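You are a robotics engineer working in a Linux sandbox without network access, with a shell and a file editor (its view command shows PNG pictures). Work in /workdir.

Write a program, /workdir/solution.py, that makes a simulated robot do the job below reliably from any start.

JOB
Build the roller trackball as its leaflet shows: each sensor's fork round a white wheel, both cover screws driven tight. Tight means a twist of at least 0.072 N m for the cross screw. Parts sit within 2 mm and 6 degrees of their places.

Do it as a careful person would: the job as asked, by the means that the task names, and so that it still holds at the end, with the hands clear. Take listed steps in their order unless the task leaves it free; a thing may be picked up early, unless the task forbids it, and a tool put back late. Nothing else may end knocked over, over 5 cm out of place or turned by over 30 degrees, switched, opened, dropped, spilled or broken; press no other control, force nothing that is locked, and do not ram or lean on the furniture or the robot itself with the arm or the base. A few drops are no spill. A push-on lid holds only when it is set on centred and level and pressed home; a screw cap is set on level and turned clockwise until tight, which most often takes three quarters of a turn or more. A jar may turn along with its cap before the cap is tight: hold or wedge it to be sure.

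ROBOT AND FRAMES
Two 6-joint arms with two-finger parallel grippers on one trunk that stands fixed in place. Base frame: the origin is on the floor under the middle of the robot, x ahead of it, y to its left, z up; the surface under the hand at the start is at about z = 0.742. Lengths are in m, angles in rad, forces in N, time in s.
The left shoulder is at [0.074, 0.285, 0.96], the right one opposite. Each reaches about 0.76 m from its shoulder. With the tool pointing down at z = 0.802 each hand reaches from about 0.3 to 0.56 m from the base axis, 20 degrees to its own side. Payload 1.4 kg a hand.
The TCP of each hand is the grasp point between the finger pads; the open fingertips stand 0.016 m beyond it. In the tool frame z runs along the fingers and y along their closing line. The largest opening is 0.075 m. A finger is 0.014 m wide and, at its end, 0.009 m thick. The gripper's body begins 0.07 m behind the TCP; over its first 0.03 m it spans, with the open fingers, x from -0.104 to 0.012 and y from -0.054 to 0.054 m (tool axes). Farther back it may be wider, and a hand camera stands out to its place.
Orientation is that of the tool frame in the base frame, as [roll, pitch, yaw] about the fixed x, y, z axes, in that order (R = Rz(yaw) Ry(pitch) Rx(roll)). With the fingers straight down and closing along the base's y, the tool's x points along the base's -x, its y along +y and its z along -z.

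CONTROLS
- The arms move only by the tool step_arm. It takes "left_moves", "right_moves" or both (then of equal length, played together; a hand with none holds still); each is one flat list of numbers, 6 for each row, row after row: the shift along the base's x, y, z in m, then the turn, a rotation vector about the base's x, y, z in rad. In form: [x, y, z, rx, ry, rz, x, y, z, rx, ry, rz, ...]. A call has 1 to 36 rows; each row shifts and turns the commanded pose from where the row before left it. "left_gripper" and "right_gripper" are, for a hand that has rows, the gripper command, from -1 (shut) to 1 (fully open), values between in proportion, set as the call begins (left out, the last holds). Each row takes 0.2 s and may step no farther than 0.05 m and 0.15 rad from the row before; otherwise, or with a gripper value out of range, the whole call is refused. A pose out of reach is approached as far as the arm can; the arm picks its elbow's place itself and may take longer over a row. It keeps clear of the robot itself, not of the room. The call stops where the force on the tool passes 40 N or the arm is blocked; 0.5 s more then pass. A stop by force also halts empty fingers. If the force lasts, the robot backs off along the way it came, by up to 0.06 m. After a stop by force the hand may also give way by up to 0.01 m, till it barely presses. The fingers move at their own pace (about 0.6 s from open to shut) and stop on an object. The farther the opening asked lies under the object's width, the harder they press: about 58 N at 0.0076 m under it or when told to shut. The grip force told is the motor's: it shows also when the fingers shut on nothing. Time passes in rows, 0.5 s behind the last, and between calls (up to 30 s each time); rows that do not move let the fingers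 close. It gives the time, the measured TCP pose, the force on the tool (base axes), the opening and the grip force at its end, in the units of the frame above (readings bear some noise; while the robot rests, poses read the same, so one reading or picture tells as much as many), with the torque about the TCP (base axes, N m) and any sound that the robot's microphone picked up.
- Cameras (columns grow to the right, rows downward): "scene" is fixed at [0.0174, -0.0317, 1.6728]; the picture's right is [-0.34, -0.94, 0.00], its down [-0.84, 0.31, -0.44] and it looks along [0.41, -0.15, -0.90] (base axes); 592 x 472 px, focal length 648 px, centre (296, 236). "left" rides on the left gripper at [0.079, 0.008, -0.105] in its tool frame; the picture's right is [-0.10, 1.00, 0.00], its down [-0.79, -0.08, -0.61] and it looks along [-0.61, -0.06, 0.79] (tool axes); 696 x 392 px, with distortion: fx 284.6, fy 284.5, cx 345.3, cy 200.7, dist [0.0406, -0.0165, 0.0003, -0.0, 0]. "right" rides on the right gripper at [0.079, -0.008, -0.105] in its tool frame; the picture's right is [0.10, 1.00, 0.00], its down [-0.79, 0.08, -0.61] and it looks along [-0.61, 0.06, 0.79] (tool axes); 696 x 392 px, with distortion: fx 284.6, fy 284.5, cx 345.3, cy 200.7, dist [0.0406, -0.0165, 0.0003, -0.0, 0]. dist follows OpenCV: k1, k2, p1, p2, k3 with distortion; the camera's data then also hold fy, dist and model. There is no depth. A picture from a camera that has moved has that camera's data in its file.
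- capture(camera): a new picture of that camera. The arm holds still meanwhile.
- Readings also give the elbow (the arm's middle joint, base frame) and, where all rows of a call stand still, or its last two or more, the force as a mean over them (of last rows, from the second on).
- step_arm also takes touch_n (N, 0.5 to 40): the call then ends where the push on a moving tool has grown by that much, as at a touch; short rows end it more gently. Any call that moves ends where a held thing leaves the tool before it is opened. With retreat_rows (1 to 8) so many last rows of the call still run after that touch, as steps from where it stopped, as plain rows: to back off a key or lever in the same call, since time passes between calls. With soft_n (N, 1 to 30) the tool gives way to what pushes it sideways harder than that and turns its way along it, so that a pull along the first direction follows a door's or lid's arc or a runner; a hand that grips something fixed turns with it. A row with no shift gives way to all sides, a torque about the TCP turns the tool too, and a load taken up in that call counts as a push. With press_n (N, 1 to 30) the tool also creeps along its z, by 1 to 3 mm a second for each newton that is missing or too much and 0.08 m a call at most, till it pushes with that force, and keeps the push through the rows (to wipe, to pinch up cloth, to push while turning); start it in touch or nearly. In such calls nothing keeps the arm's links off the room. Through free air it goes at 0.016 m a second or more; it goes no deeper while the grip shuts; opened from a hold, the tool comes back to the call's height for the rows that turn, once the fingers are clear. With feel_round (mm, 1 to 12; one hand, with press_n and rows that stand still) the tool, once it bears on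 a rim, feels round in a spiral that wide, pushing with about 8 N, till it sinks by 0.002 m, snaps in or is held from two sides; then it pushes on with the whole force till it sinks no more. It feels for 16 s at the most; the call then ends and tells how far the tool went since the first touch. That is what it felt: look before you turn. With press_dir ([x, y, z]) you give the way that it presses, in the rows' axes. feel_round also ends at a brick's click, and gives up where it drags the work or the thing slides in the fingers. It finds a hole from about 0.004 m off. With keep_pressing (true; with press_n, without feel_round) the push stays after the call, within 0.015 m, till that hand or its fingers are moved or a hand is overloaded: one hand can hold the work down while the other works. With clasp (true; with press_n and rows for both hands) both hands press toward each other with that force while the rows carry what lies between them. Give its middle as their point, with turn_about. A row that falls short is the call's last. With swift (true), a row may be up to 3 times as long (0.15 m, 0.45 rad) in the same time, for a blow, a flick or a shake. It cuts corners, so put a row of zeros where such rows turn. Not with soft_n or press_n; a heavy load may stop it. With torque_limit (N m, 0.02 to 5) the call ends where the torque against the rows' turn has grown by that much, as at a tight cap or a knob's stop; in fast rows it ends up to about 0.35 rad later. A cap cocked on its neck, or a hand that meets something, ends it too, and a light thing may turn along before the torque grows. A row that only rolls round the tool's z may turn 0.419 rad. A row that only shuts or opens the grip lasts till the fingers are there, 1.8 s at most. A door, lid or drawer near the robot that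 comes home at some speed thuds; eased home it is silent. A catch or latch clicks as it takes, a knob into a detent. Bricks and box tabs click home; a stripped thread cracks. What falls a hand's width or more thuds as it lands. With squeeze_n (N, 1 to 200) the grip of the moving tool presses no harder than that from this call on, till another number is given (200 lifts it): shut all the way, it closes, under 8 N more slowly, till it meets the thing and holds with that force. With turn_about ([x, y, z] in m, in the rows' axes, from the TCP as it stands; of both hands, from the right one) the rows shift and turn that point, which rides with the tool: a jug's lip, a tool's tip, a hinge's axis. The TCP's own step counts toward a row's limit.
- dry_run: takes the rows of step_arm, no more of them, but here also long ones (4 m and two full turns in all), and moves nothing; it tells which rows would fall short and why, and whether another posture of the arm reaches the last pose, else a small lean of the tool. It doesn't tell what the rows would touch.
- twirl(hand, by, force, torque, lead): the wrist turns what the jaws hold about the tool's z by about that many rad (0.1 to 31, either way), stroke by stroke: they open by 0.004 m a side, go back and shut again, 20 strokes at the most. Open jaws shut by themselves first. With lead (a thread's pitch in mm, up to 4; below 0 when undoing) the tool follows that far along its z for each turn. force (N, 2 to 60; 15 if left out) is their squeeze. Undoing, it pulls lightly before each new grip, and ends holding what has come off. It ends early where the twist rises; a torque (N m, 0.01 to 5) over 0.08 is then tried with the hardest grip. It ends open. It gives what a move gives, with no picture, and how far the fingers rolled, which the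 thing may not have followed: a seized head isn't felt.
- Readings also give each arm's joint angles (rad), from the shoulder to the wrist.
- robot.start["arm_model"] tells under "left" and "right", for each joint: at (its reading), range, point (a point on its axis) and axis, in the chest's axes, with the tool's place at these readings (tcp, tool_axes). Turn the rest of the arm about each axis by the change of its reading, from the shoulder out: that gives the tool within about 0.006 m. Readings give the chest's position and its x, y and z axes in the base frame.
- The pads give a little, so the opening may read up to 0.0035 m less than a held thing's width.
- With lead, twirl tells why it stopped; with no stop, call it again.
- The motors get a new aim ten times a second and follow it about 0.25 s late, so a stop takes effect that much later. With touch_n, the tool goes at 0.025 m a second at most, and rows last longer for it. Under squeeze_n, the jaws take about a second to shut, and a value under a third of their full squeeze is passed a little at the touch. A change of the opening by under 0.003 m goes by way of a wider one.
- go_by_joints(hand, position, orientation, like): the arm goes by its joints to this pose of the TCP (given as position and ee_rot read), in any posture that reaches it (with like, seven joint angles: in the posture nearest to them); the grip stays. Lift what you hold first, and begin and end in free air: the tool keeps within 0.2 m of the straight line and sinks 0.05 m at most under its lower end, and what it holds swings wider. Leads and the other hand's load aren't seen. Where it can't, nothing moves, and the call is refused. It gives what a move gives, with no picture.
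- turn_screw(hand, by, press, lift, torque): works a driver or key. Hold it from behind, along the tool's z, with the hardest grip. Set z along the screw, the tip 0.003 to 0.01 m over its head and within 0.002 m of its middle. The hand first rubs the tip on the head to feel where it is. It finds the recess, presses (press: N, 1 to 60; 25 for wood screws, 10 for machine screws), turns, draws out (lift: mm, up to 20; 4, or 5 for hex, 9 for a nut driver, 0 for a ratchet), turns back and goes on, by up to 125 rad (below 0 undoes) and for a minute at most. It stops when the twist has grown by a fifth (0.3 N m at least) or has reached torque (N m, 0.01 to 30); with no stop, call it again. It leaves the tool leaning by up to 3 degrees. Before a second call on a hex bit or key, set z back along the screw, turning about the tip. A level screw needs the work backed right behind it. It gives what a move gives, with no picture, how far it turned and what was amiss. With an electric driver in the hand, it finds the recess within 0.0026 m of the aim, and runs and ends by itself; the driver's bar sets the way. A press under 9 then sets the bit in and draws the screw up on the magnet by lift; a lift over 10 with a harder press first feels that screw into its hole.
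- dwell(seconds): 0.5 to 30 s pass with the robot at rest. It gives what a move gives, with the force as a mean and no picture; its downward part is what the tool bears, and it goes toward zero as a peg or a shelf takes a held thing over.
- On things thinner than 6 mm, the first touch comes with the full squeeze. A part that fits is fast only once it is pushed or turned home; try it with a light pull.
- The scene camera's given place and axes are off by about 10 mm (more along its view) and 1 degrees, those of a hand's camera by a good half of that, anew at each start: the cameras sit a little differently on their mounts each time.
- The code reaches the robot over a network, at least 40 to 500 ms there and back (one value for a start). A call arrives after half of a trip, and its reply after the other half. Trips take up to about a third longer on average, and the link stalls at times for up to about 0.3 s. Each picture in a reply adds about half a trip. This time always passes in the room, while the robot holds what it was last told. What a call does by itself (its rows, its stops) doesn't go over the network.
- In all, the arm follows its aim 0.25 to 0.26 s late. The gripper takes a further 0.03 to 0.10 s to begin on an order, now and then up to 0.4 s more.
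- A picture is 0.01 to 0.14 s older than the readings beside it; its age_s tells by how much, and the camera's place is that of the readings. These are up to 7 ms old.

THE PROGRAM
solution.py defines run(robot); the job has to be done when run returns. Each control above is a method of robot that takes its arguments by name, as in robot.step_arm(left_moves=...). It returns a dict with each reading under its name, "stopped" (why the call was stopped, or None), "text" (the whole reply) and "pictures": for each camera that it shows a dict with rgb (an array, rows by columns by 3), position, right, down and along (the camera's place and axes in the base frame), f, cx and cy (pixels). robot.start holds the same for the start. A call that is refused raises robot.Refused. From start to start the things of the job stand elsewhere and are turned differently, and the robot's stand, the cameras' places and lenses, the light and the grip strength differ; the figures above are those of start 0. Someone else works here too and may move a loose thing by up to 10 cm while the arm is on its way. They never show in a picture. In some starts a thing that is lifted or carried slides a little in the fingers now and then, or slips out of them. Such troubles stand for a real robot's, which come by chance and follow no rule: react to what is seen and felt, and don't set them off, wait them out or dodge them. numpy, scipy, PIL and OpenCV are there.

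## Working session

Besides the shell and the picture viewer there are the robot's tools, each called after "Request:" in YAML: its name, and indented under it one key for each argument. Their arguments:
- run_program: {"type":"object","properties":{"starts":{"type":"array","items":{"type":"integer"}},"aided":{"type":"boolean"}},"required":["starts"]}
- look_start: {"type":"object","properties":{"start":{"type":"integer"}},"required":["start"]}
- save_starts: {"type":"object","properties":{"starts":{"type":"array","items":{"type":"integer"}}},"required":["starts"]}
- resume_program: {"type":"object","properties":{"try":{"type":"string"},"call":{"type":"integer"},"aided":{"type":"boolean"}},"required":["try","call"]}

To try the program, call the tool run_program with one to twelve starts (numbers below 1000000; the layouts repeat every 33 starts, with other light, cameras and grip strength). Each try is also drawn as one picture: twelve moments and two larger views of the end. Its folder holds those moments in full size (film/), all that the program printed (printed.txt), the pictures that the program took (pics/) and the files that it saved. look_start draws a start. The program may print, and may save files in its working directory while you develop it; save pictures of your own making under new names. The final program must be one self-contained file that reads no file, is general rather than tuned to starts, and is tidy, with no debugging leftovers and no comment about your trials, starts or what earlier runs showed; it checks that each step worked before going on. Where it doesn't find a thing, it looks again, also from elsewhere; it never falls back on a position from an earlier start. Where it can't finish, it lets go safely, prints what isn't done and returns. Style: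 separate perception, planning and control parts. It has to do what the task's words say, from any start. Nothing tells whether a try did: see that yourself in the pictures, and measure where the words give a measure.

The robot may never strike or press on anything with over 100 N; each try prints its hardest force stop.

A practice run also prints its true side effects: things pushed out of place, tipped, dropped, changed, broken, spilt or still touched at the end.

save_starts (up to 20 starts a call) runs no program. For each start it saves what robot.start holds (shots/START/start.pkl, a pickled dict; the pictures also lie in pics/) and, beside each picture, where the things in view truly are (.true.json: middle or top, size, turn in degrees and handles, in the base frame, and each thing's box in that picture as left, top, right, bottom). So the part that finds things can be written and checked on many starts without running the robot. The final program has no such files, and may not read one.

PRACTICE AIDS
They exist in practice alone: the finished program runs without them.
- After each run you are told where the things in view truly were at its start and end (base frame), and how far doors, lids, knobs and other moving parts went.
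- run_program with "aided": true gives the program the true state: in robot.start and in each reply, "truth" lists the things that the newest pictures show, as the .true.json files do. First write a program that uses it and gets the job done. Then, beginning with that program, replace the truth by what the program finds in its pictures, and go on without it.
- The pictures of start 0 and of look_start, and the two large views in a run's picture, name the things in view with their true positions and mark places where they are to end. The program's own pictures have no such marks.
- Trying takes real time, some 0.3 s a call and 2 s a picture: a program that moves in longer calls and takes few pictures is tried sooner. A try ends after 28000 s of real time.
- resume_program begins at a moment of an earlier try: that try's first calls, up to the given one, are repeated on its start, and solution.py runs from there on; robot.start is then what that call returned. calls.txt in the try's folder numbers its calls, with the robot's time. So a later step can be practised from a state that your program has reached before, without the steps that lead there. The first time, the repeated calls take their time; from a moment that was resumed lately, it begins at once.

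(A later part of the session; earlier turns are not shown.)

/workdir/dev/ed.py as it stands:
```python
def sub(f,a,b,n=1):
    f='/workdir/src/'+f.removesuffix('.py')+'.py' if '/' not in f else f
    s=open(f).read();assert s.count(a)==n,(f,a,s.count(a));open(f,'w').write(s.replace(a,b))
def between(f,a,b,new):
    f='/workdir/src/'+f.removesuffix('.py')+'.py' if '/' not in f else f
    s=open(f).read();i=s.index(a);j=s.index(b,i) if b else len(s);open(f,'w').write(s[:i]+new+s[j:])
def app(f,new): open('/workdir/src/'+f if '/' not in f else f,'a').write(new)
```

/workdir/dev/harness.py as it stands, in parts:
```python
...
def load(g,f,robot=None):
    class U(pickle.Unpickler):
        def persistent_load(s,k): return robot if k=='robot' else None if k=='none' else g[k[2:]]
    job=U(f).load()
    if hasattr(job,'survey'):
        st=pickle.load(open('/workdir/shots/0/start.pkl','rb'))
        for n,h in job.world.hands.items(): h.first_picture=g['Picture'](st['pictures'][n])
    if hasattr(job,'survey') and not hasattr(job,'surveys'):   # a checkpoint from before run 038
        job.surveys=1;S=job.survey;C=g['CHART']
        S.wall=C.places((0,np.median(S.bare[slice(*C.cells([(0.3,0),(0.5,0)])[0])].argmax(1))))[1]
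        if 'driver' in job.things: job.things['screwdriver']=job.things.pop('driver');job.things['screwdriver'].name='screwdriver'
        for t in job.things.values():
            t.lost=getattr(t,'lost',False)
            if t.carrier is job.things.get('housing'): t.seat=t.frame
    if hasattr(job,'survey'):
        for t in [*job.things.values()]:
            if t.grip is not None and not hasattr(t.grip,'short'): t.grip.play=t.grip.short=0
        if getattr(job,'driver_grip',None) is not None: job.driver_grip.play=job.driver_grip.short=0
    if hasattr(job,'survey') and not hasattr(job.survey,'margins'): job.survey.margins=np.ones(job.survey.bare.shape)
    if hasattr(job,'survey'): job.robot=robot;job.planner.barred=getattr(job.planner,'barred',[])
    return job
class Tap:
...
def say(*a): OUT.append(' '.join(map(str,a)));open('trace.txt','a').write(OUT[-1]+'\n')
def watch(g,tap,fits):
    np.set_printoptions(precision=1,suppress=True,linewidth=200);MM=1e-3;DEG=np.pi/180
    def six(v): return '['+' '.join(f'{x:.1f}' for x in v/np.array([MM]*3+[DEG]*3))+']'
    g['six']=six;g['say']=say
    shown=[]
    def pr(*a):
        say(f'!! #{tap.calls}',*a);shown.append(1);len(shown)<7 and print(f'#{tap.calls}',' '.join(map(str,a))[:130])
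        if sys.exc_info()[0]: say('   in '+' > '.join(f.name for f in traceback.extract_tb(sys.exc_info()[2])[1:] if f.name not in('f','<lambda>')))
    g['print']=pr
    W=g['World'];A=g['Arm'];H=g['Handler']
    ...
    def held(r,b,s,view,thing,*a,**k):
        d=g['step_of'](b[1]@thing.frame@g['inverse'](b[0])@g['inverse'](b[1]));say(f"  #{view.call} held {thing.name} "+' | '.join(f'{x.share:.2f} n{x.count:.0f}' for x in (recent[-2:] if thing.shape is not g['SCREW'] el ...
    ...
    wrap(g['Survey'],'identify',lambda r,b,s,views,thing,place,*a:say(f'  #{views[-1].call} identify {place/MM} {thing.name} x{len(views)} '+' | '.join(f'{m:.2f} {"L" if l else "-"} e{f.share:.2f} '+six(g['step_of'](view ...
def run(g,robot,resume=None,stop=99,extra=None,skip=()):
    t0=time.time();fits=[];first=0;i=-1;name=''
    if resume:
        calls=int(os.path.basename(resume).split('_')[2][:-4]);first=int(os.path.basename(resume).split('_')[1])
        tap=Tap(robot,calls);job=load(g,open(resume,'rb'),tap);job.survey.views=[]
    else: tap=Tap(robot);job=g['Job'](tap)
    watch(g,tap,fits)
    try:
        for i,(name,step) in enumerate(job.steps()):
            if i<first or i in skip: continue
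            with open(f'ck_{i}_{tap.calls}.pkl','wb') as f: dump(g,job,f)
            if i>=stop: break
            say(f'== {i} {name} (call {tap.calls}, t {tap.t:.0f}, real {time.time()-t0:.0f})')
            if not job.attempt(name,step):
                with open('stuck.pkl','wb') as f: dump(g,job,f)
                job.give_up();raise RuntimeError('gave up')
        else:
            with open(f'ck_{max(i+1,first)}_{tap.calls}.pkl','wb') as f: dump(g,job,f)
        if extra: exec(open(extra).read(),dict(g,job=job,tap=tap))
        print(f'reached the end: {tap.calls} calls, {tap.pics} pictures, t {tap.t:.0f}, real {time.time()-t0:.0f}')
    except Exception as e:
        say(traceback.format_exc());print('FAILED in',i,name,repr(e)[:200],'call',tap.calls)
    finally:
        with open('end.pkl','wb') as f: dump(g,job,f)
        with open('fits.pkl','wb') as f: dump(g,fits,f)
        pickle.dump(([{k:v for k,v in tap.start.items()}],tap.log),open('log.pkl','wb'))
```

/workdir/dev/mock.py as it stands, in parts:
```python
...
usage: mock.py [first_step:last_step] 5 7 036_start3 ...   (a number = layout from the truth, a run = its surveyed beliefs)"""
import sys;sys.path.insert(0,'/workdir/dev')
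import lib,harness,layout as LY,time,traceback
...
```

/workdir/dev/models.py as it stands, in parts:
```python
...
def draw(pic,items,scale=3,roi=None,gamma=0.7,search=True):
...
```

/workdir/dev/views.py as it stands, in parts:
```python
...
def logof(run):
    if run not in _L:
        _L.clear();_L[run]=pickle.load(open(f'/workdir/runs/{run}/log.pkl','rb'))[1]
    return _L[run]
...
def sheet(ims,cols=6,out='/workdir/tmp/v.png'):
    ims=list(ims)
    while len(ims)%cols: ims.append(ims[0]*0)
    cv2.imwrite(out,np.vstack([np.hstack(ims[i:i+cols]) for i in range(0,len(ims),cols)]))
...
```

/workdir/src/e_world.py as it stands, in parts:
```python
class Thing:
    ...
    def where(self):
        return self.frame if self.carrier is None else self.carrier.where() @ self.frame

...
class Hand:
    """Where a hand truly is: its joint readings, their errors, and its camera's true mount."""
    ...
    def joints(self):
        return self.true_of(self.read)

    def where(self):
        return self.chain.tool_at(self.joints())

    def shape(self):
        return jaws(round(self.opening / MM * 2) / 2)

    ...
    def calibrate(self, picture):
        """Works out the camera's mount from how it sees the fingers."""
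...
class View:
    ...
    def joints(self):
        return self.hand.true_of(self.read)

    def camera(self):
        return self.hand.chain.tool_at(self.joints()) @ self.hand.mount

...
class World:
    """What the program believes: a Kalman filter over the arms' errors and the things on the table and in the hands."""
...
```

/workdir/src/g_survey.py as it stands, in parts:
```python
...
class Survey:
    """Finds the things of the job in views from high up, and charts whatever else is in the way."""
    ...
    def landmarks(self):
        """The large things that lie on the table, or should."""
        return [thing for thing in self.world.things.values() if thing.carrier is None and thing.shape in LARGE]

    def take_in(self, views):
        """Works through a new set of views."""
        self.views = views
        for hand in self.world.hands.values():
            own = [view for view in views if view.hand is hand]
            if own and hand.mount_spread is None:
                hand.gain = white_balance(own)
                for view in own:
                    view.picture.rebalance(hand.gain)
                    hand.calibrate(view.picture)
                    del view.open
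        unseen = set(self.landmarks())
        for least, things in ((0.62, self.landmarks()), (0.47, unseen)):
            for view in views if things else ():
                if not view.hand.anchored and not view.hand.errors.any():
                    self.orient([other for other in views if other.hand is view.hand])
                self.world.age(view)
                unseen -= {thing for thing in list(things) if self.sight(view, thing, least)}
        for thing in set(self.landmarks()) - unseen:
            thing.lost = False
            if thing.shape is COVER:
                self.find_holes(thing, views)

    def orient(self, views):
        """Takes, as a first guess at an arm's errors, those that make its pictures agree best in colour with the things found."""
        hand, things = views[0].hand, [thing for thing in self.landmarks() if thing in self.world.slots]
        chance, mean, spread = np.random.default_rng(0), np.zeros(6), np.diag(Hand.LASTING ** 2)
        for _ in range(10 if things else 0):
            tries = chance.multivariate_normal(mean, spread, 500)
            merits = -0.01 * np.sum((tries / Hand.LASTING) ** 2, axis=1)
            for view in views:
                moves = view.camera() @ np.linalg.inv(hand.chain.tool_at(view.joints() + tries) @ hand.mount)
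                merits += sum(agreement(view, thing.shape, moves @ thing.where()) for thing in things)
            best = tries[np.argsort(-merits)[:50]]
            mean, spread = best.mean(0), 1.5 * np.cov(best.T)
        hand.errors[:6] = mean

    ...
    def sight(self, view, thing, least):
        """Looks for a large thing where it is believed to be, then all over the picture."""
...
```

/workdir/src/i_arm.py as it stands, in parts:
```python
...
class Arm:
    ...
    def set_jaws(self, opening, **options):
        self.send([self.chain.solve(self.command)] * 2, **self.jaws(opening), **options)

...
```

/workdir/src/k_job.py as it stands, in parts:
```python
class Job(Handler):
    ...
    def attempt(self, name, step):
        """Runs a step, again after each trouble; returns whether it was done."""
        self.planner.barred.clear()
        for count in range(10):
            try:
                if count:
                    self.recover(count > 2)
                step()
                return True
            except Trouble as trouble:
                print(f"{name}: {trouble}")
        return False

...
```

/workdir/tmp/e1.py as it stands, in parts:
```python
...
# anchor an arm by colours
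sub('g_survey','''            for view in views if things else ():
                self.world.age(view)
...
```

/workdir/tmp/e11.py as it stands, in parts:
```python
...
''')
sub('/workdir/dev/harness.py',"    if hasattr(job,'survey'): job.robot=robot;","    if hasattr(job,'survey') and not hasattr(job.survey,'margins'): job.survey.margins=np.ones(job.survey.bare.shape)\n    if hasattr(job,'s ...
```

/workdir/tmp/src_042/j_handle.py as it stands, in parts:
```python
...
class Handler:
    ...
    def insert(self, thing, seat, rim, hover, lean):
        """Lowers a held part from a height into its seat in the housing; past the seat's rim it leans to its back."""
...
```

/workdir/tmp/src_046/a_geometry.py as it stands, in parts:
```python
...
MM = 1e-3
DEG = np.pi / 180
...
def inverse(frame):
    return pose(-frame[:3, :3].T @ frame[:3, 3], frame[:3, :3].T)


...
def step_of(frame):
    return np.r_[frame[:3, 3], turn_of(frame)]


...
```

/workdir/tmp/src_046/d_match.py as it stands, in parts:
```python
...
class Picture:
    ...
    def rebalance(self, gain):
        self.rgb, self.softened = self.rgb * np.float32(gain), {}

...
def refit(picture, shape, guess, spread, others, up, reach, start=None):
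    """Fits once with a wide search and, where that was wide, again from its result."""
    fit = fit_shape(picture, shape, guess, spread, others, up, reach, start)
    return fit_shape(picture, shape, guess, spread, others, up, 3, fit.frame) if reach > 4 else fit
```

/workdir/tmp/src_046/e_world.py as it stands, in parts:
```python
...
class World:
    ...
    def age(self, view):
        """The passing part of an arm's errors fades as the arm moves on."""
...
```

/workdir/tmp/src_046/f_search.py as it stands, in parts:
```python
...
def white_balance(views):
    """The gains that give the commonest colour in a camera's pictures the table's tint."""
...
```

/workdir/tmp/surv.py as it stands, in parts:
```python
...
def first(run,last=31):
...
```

```bash
cd /workdir; cat > tmp/t96.py <<'E'
import sys;sys.path.insert(0,'/workdir/tmp')
from surv import *
six=lambda v:(v/np.array([MM]*3+[DEG]*3)).round(1).tolist()
ims=[]
for run in sys.argv[1:]:
    job,views=first(run)
    for hand in job.world.hands.values():
        own=[v for v in views if v.hand is hand];hand.gain=white_balance(own);m0=hand.mount;out=[]
        for v in own:
            v.picture.rebalance(hand.gain);hand.calibrate(v.picture);del v.open
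            out.append(round(refit(v.picture,hand.shape(),inverse(hand.mount),np.array([1e-5]*6),(),-inverse(hand.mount)[:3,2],3).share,2))
        print(run[-3:],hand.name,six(step_of(inverse(m0)@hand.mount)),out,hand.gain.round(2),(np.sqrt(np.diag(hand.mount_spread))/np.array([MM]*3+[DEG]*3)).round(2))
        if hand.name=='left': ims.append(draw(v.picture,[(hand.shape(),inverse(hand.mount),-inverse(hand.mount)[:3,2])],1.2,[80,130,660,392],gamma=0.5))
cv2.imwrite('/workdir/tmp/v.png',np.hstack(ims[:2]))
E
python tmp/t96.py 046_start155 046_start152 046_start158 046_start164 046_start147
```

```text
155 left [4.1, 2.3, 5.4, -0.7, 0.0, -0.6] [np.float64(0.65), np.float64(0.71), np.float64(0.72)] [1.01 1.   0.98] [0.09 0.12 0.2  0.14 0.14 0.23]
155 right [-1.0, 1.9, -3.0, -0.4, 0.4, 0.1] [np.float64(0.72), np.float64(0.73), np.float64(0.71), np.float64(0.74), np.float64(0.72), np.float64(0.65)] [1.   1.   0.98] [0.07 0.09 0.19 0.11 0.1  0.18]
152 left [3.1, -0.3, 10.5, -0.8, 0.1, -0.2] [np.float64(0.75), np.float64(0.73), np.float64(0.71)] [1.03 1.   0.92] [0.08 0.12 0.19 0.14 0.14 0.24]
152 right [2.8, 1.1, 13.7, -0.8, 0.1, -0.3] [np.float64(0.71), np.float64(0.75), np.float64(0.76), np.float64(0.75), np.float64(0.78), np.float64(0.65)] [1.05 1.   0.92] [0.05 0.08 0.13 0.1  0.09 0.15]
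158 left [0.3, -2.5, -1.6, -0.7, 0.0, -0.1] [np.float64(0.72), np.float64(0.7), np.float64(0.75)] [1.   1.   0.98] [0.09 0.13 0.18 0.14 0.15 0.25]
158 right [3.0, -1.6, -2.0, 0.0, 0.0, -0.3] [np.float64(0.72), np.float64(0.73), np.float64(0.73), np.float64(0.73), np.float64(0.72), np.float64(0.68)] [1.01 1.   1.01] [0.06 0.08 0.15 0.1  0.1  0.17]
164 left [5.0, 2.7, 5.2, -0.1, -0.0, 0.2] [np.float64(0.68), np.float64(0.74), np.float64(0.75)] [0.92 1.   1.05] [0.08 0.1  0.23 0.12 0.13 0.2 ]
164 right [2.9, 1.4, 3.8, 0.0, -0.5, -0.2] [np.float64(0.73), np.float64(0.72), np.float64(0.72), np.float64(0.72), np.float64(0.72), np.float64(0.72)] [0.94 1.   1.04] [0.06 0.09 0.21 0.11 0.1  0.18]
147 left [1.2, 4.6, 5.9, -0.9, -0.3, 0.2] [np.float64(0.62), np.float64(0.7), np.float64(0.71)] [1.   1.   0.99] [0.08 0.13 0.21 0.17 0.14 0.25]
147 right [-12.9, -4.3, -0.1, -0.7, 1.0, -0.1] [np.float64(0.68), np.float64(0.73), np.float64(0.74), np.float64(0.75), np.float64(0.72), np.float64(0.67)] [1.02 1.   0.98] [0.07 0.07 0.12 0.08 0.1  0.15]
```

View /workdir/tmp/v.png

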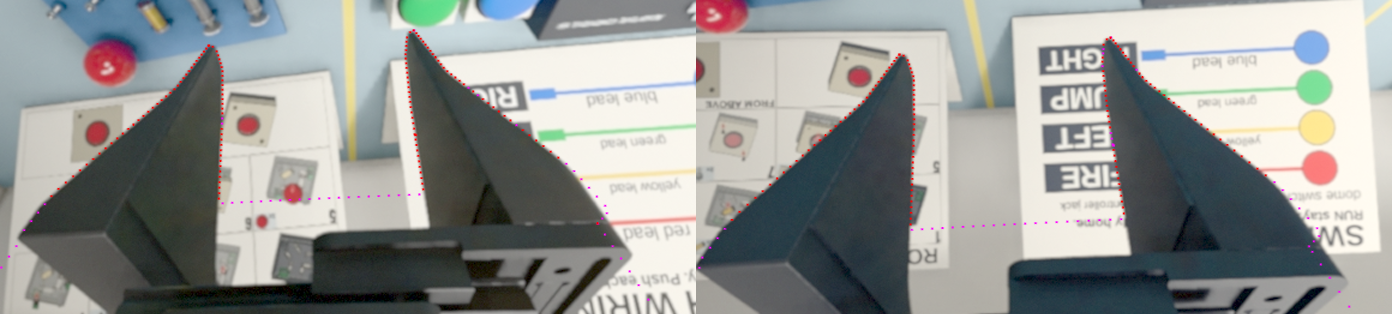

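```bash
cd /workdir; cat > tmp/t97.py <<'E'
import sys;sys.path.insert(0,'/workdir/tmp')
from surv import *
six=lambda v:(v/np.array([MM]*3+[DEG]*3)).round(1).tolist()
ims=[]
run=sys.argv[1];job,views=first(run);oo=Survey.orient
def show():
    for v in views[6:]:
        items=[(t.shape,inverse(v.camera())@t.where(),inverse(v.camera())[:3,2]) for t in job.survey.landmarks() if t in job.world.slots]
        im=draw(v.picture,items,1.1,[0,0,420,300]);ims.append(im)
def orient(s,vs):
    oo(s,vs);print(vs[0].hand.name,(vs[0].hand.errors[:6]*1e3).round())
    if vs[0].hand.name=='left': show()
Survey.orient=orient
job.survey.take_in(views);show()
for t in job.survey.landmarks(): print(t.name,six(step_of(t.where())))
print([(t['name'],t['centre'],t['yaw']) for c,n,k,r in logof(run) if c==17 for t in r['truth'] if t['size'][0]>0.1][:5])
sheet(ims,3)
E
python tmp/t97.py 046_start155 | cut -c1-420 | uniq
```

```text
right [0. 0. 0. 0. 0. 0.]
left [-28.  13. -39.  92.  12.  19.]
housing [316.9, -13.5, 742.1, -0.1, -0.0, -40.8]
cover [342.7, -190.3, 741.8, -0.0, 0.0, -85.1]
rest [529.5, -3.8, 742.1, -0.1, -0.0, -79.7]
screwdriver [327.9, 113.4, 755.2, -0.2, 3.6, 7.2]
[('trackball housing', [0.317, -0.024, 0.762], -43.0), ('trackball cover', [0.335, -0.201, 0.757], 92.0), ('blue screwdriver', [0.334, 0.103, 0.757], 5.0)]
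```

View /workdir/tmp/v.png

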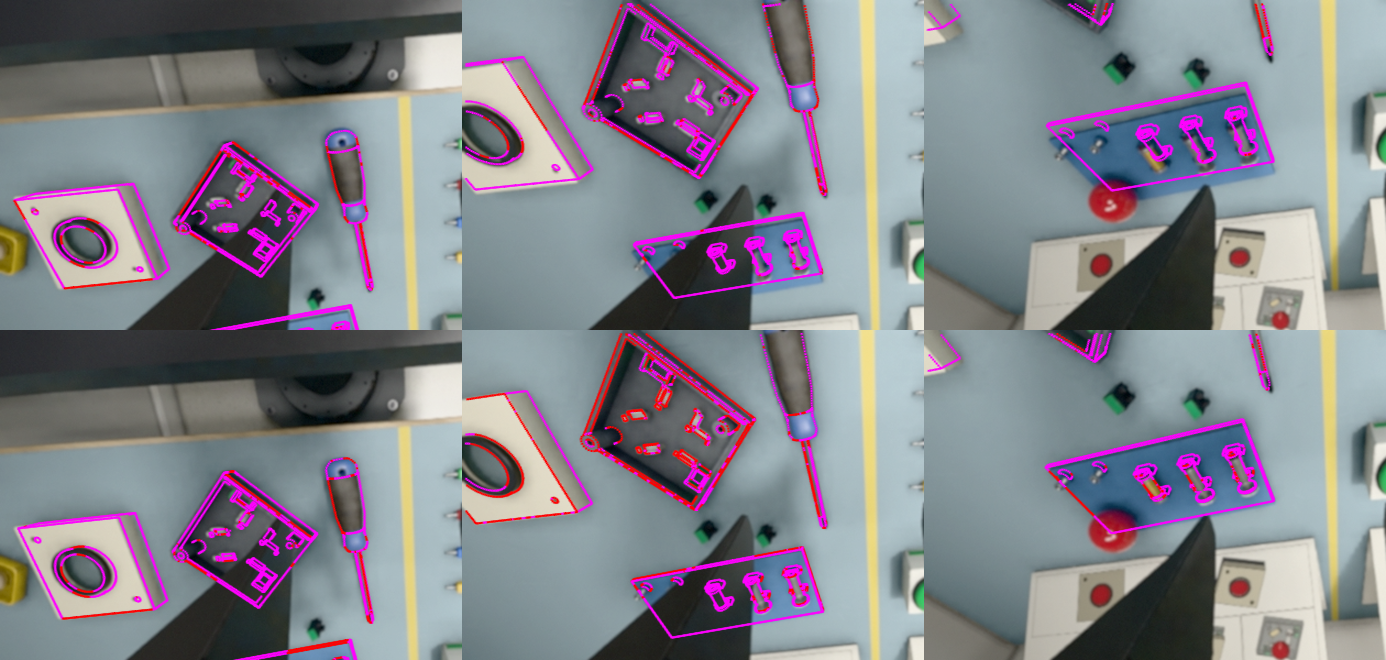

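```bash
cd /workdir; cat > tmp/e2.py <<'E'
import sys;sys.path.insert(0,'/workdir/dev')
from ed import *
between('g_survey','''        self.views = views
        for hand in''','''        for thing in set(self.landmarks()) - unseen:''','''        self.views = views
        groups = {hand: list(own) for hand, own in itertools.groupby(views, lambda view: view.hand)}
        for hand, own in groups.items():
            if hand.mount_spread is None:
                hand.gain = white_balance(own)
                for view in own:
                    view.picture.rebalance(hand.gain)
                    hand.calibrate(view.picture)
                    del view.open
        unseen = set(self.landmarks())
        for (least, things), (hand, own) in itertools.product(((0.62, self.landmarks()), (0.47, unseen)), groups.items()):
            if not hand.anchored:
                self.orient(own)
            for view in own if things or not hand.anchored else ():
                self.world.age(view)
                unseen -= {thing for thing in list(things if hand.anchored else self.landmarks()) if self.sight(view, thing, least)}
''')
sub('g_survey','''np.zeros(6), np.diag(Hand.LASTING ** 2)
''','''hand.errors[:6].copy(), np.diag(Hand.LASTING ** 2)
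''')
sub('g_survey','view.joints() + tries) @','view.read + tries) @')
sub('k_job','''            except Trouble as trouble:
                print(f"{name}: {trouble}")''','''            except (Trouble, ArithmeticError, LookupError, ValueError) as trouble:
                print(f"{name}: {trouble}")''')
E
python tmp/e2.py; cat dev/mock.py | tail -32 | cut -c1-220; (python dev/mock.py 046_start145 046_start146 046_start147 046_start150 046_start152 046_start155 > tmp/o1.txt 2>&1 &  python dev/mock.py 046_start158 046_start159 046_start160 046_start162 046_start163 046_start164 > tmp/o2.txt 2>&1; wait); cat tmp/o1.txt tmp/o2.txt | cut -c1-260
```

```text
Arm.grasp=grasp
Arm.view=lambda s:View(s.hand,s.hand.first_picture)
Arm.pressing=lambda s,force,joints,point=None:np.zeros_like(joints)
g["likeness"]=lambda view,tints,shape,frame,reach=0:(1.0,frame)
View.tints=None
def _rec(s,views,thing,place,hints):
    thing.lost=False;s.world.set_down(thing);return False
Survey.recognise=_rec;Survey.find_holes=lambda *a:0
World.match=lambda s,view,thing,spread,start=None,reach=3:Fit(inverse(view.camera())@thing.where(),np.diag(1/np.square([3e-4]*3+[5e-3]*3)),.8,300)
_st=Screwing.stroke
Screwing.stroke=lambda s:(_st(s),setattr(s,'n',getattr(s,'n',0)+1),s.n>1)[2]
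def make(a):
    if '_' in a:
        R=Robot(None);job=harness.load(g,open(glob.glob(f'/workdir/runs/{a}/ck_1_*.pkl')[0],'rb'),R)
    else:
        R=Robot(shot(int(a)));job=Job(R);W,S,P=LY.layout(int(a));job.things.clear();job.things.update(W.things);job.survey.heights,job.survey.bare,job.survey.wall=S.heights,S.bare,S.wall
        for t in W.things.values():
            if t.carrier is None: job.world.set_down(t)
    R.bind(job);return job,R
if __name__=='__main__':
    A=sys.argv[1:];lo,hi=map(int,A.pop(0).split(':')) if ':' in A[0] else (1,99)
    for a in A:
        job,R=make(a);t0=time.time();notes=[];g['print']=lambda *x:notes.append(' '.join(x)[:90])
        ot,ow=job.take,job.watchers;seq=[]
        job.take=lambda h,t,*x:(seq.append(h.name[0]+':'+t.name[:3]) if t.carrier is not h else 0,ot(h,t,*x))[1]
        job.watchers=lambda *x:(lambda r:(seq.append('SOLO') if len(r)<2 else 0,r)[1])(ow(*x))
        try:
            for i,(n,step) in enumerate(job.steps()):
                if lo<=i<=hi and not job.attempt(n,step): notes.append('GAVE UP');break
        except Exception: notes.append(traceback.format_exc()[-700:])
        H=job.things['housing'].where()
        print(a,f'({H[0,3]:.2f},{H[1,3]:.2f},{yaw_of(H)/DEG:.0f}) calls {R.calls} rows {R.rows} stand {R.stand/MM:.0f} cpu {time.time()-t0:.0f}',' '.join(seq),*dict.fromkeys(notes),sep=' | ',flush=True)
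046_start145 | (0.30,-0.07,-153) calls 250 rows 2372 stand 13 cpu 68 | l:enc r:enc l:idl r:sen r:sen r:bal r:cov r:scr r:scr l:scr
046_start146 | (0.35,-0.08,7) calls 253 rows 2394 stand 11 cpu 53 | r:hou r:enc l:enc r:idl r:sen r:sen r:bal r:cov r:scr r:scr l:scr
046_start147 | (0.35,-0.06,-1) calls 259 rows 2436 stand -0 cpu 74 | r:hou l:enc l:enc r:idl l:sen r:sen r:bal r:cov r:scr r:scr l:scr
046_start150 | (0.35,-0.04,9) calls 260 rows 2488 stand -10 cpu 56 | r:hou l:enc l:enc l:idl r:sen r:sen r:bal r:cov r:scr r:scr l:scr
046_start152 | (0.31,-0.11,92) calls 245 rows 2292 stand -6 cpu 59 | r:enc r:enc r:idl r:sen r:sen r:bal r:cov r:scr r:scr l:scr
046_start155 | (0.35,-0.06,3) calls 259 rows 2415 stand 4 cpu 73 | r:hou l:enc l:enc r:idl r:sen SOLO r:sen r:bal r:cov r:scr r:scr l:scr
046_start158 | (0.27,-0.04,-157) calls 263 rows 2482 stand 6 cpu 72 | l:hou r:enc l:enc l:idl r:sen r:sen r:bal r:cov r:scr r:scr l:scr
046_start159 | (0.30,-0.03,-152) calls 257 rows 2419 stand 2 cpu 72 | r:hou r:enc l:enc r:idl r:sen l:sen r:bal r:cov r:scr r:scr l:scr
046_start160 | (0.33,-0.02,13) calls 260 rows 2421 stand 1 cpu 87 | l:hou l:enc l:enc r:idl r:sen r:sen l:bal r:cov r:scr l:scr l:scr
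046_start162 | (0.35,-0.12,-58) calls 266 rows 2490 stand -13 cpu 61 | r:hou l:enc l:enc l:idl r:sen r:sen l:bal r:cov r:scr r:scr l:scr
046_start163 | (0.33,-0.04,12) calls 246 rows 2378 stand 2 cpu 69 | l:enc l:enc r:idl r:sen r:sen r:bal r:cov r:scr r:scr l:scr
046_start164 | (0.33,-0.06,-25) calls 275 rows 2709 stand -13 cpu 63 | r:hou l:enc l:enc r:idl r:sen r:sen r:sen r:bal r:cov r:scr r:scr l:scr
```

```bash
cd /workdir; cat dev/build.sh dev/trailer.py; cat > tmp/e3.py <<'E'
import sys;sys.path.insert(0,'/workdir/dev')
from ed import *
sub('/workdir/dev/harness.py','def run(g,robot,resume=None,stop=99,extra=None,skip=()):','''def dropper(g,tap,drops):
    """Practice only: lets go of the first thing of a kind part-way through a carry."""
    todo=[drops[k] for k in drops if os.getcwd().endswith('start%d'%k)];A=g['Arm'];o=A.follow
    def follow(s,path,push=0.,opening=None):
        t=s.held()
        if todo and t and todo[0][0] in s.name+':'+t.name+'.' and len(path)>10 and sys._getframe(1).f_code.co_name=='travel':
            o(s,path[:int(len(path)*todo.pop()[1])]);s.set_jaws(t.grip.opening+0.01);s.set_jaws(0)
            raise g['Trouble']('PRACTICE DROP of '+t.name+' at '+str((t.where()[:3,3]*1e3).round()))
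        return o(s,path,push,opening)
    follow.orig=getattr(o,'orig',o);A.follow=follow
def run(g,robot,resume=None,stop=99,extra=None,skip=(),drops={}):''')
sub('/workdir/dev/harness.py','''    watch(g,tap,fits)
    try:''','''    watch(g,tap,fits);dropper(g,tap,drops)
    try:''')
sub('/workdir/dev/harness.py',"    if hasattr(job,'survey') and not hasattr(job.survey,'margins')","""    if hasattr(job,'survey'):
        for h in job.world.hands.values(): h.anchored=h.anchored or job.surveys>0
    if hasattr(job,'survey') and not hasattr(job.survey,'margins')""")
E
python tmp/e3.py; dev/build.sh 'dict(drops={165:("encoder",.5),167:("encoder",.75),168:("idler",.55),169:("sensor",.35),170:("sensor",.6),172:("sensor",.8),173:("ball",.5),175:("cover",.6),177:("screw ",.4),166:("screw ",.6),171:("screw ",.8),184:("right:screwdriver",.6)})'; python -c "import solution"
```

```text
#!/bin/bash
# usage: dev/build.sh 'dict(resume=...,stop=...)'   (no argument: dev build from the start)
cd /workdir; cat src/[a-y]_*.py dev/trailer.py > solution.py; echo "_DEV = ${1:-dict()}" >> solution.py; python -m py_compile solution.py && python -m pyflakes solution.py 2>/dev/null | grep -v "import" | head


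# ---- development only ----
import sys as _sys
_sys.path.insert(0, "/workdir/dev")
import harness as _harness
def run(robot):
    _harness.run(globals(), robot, **_DEV)
```

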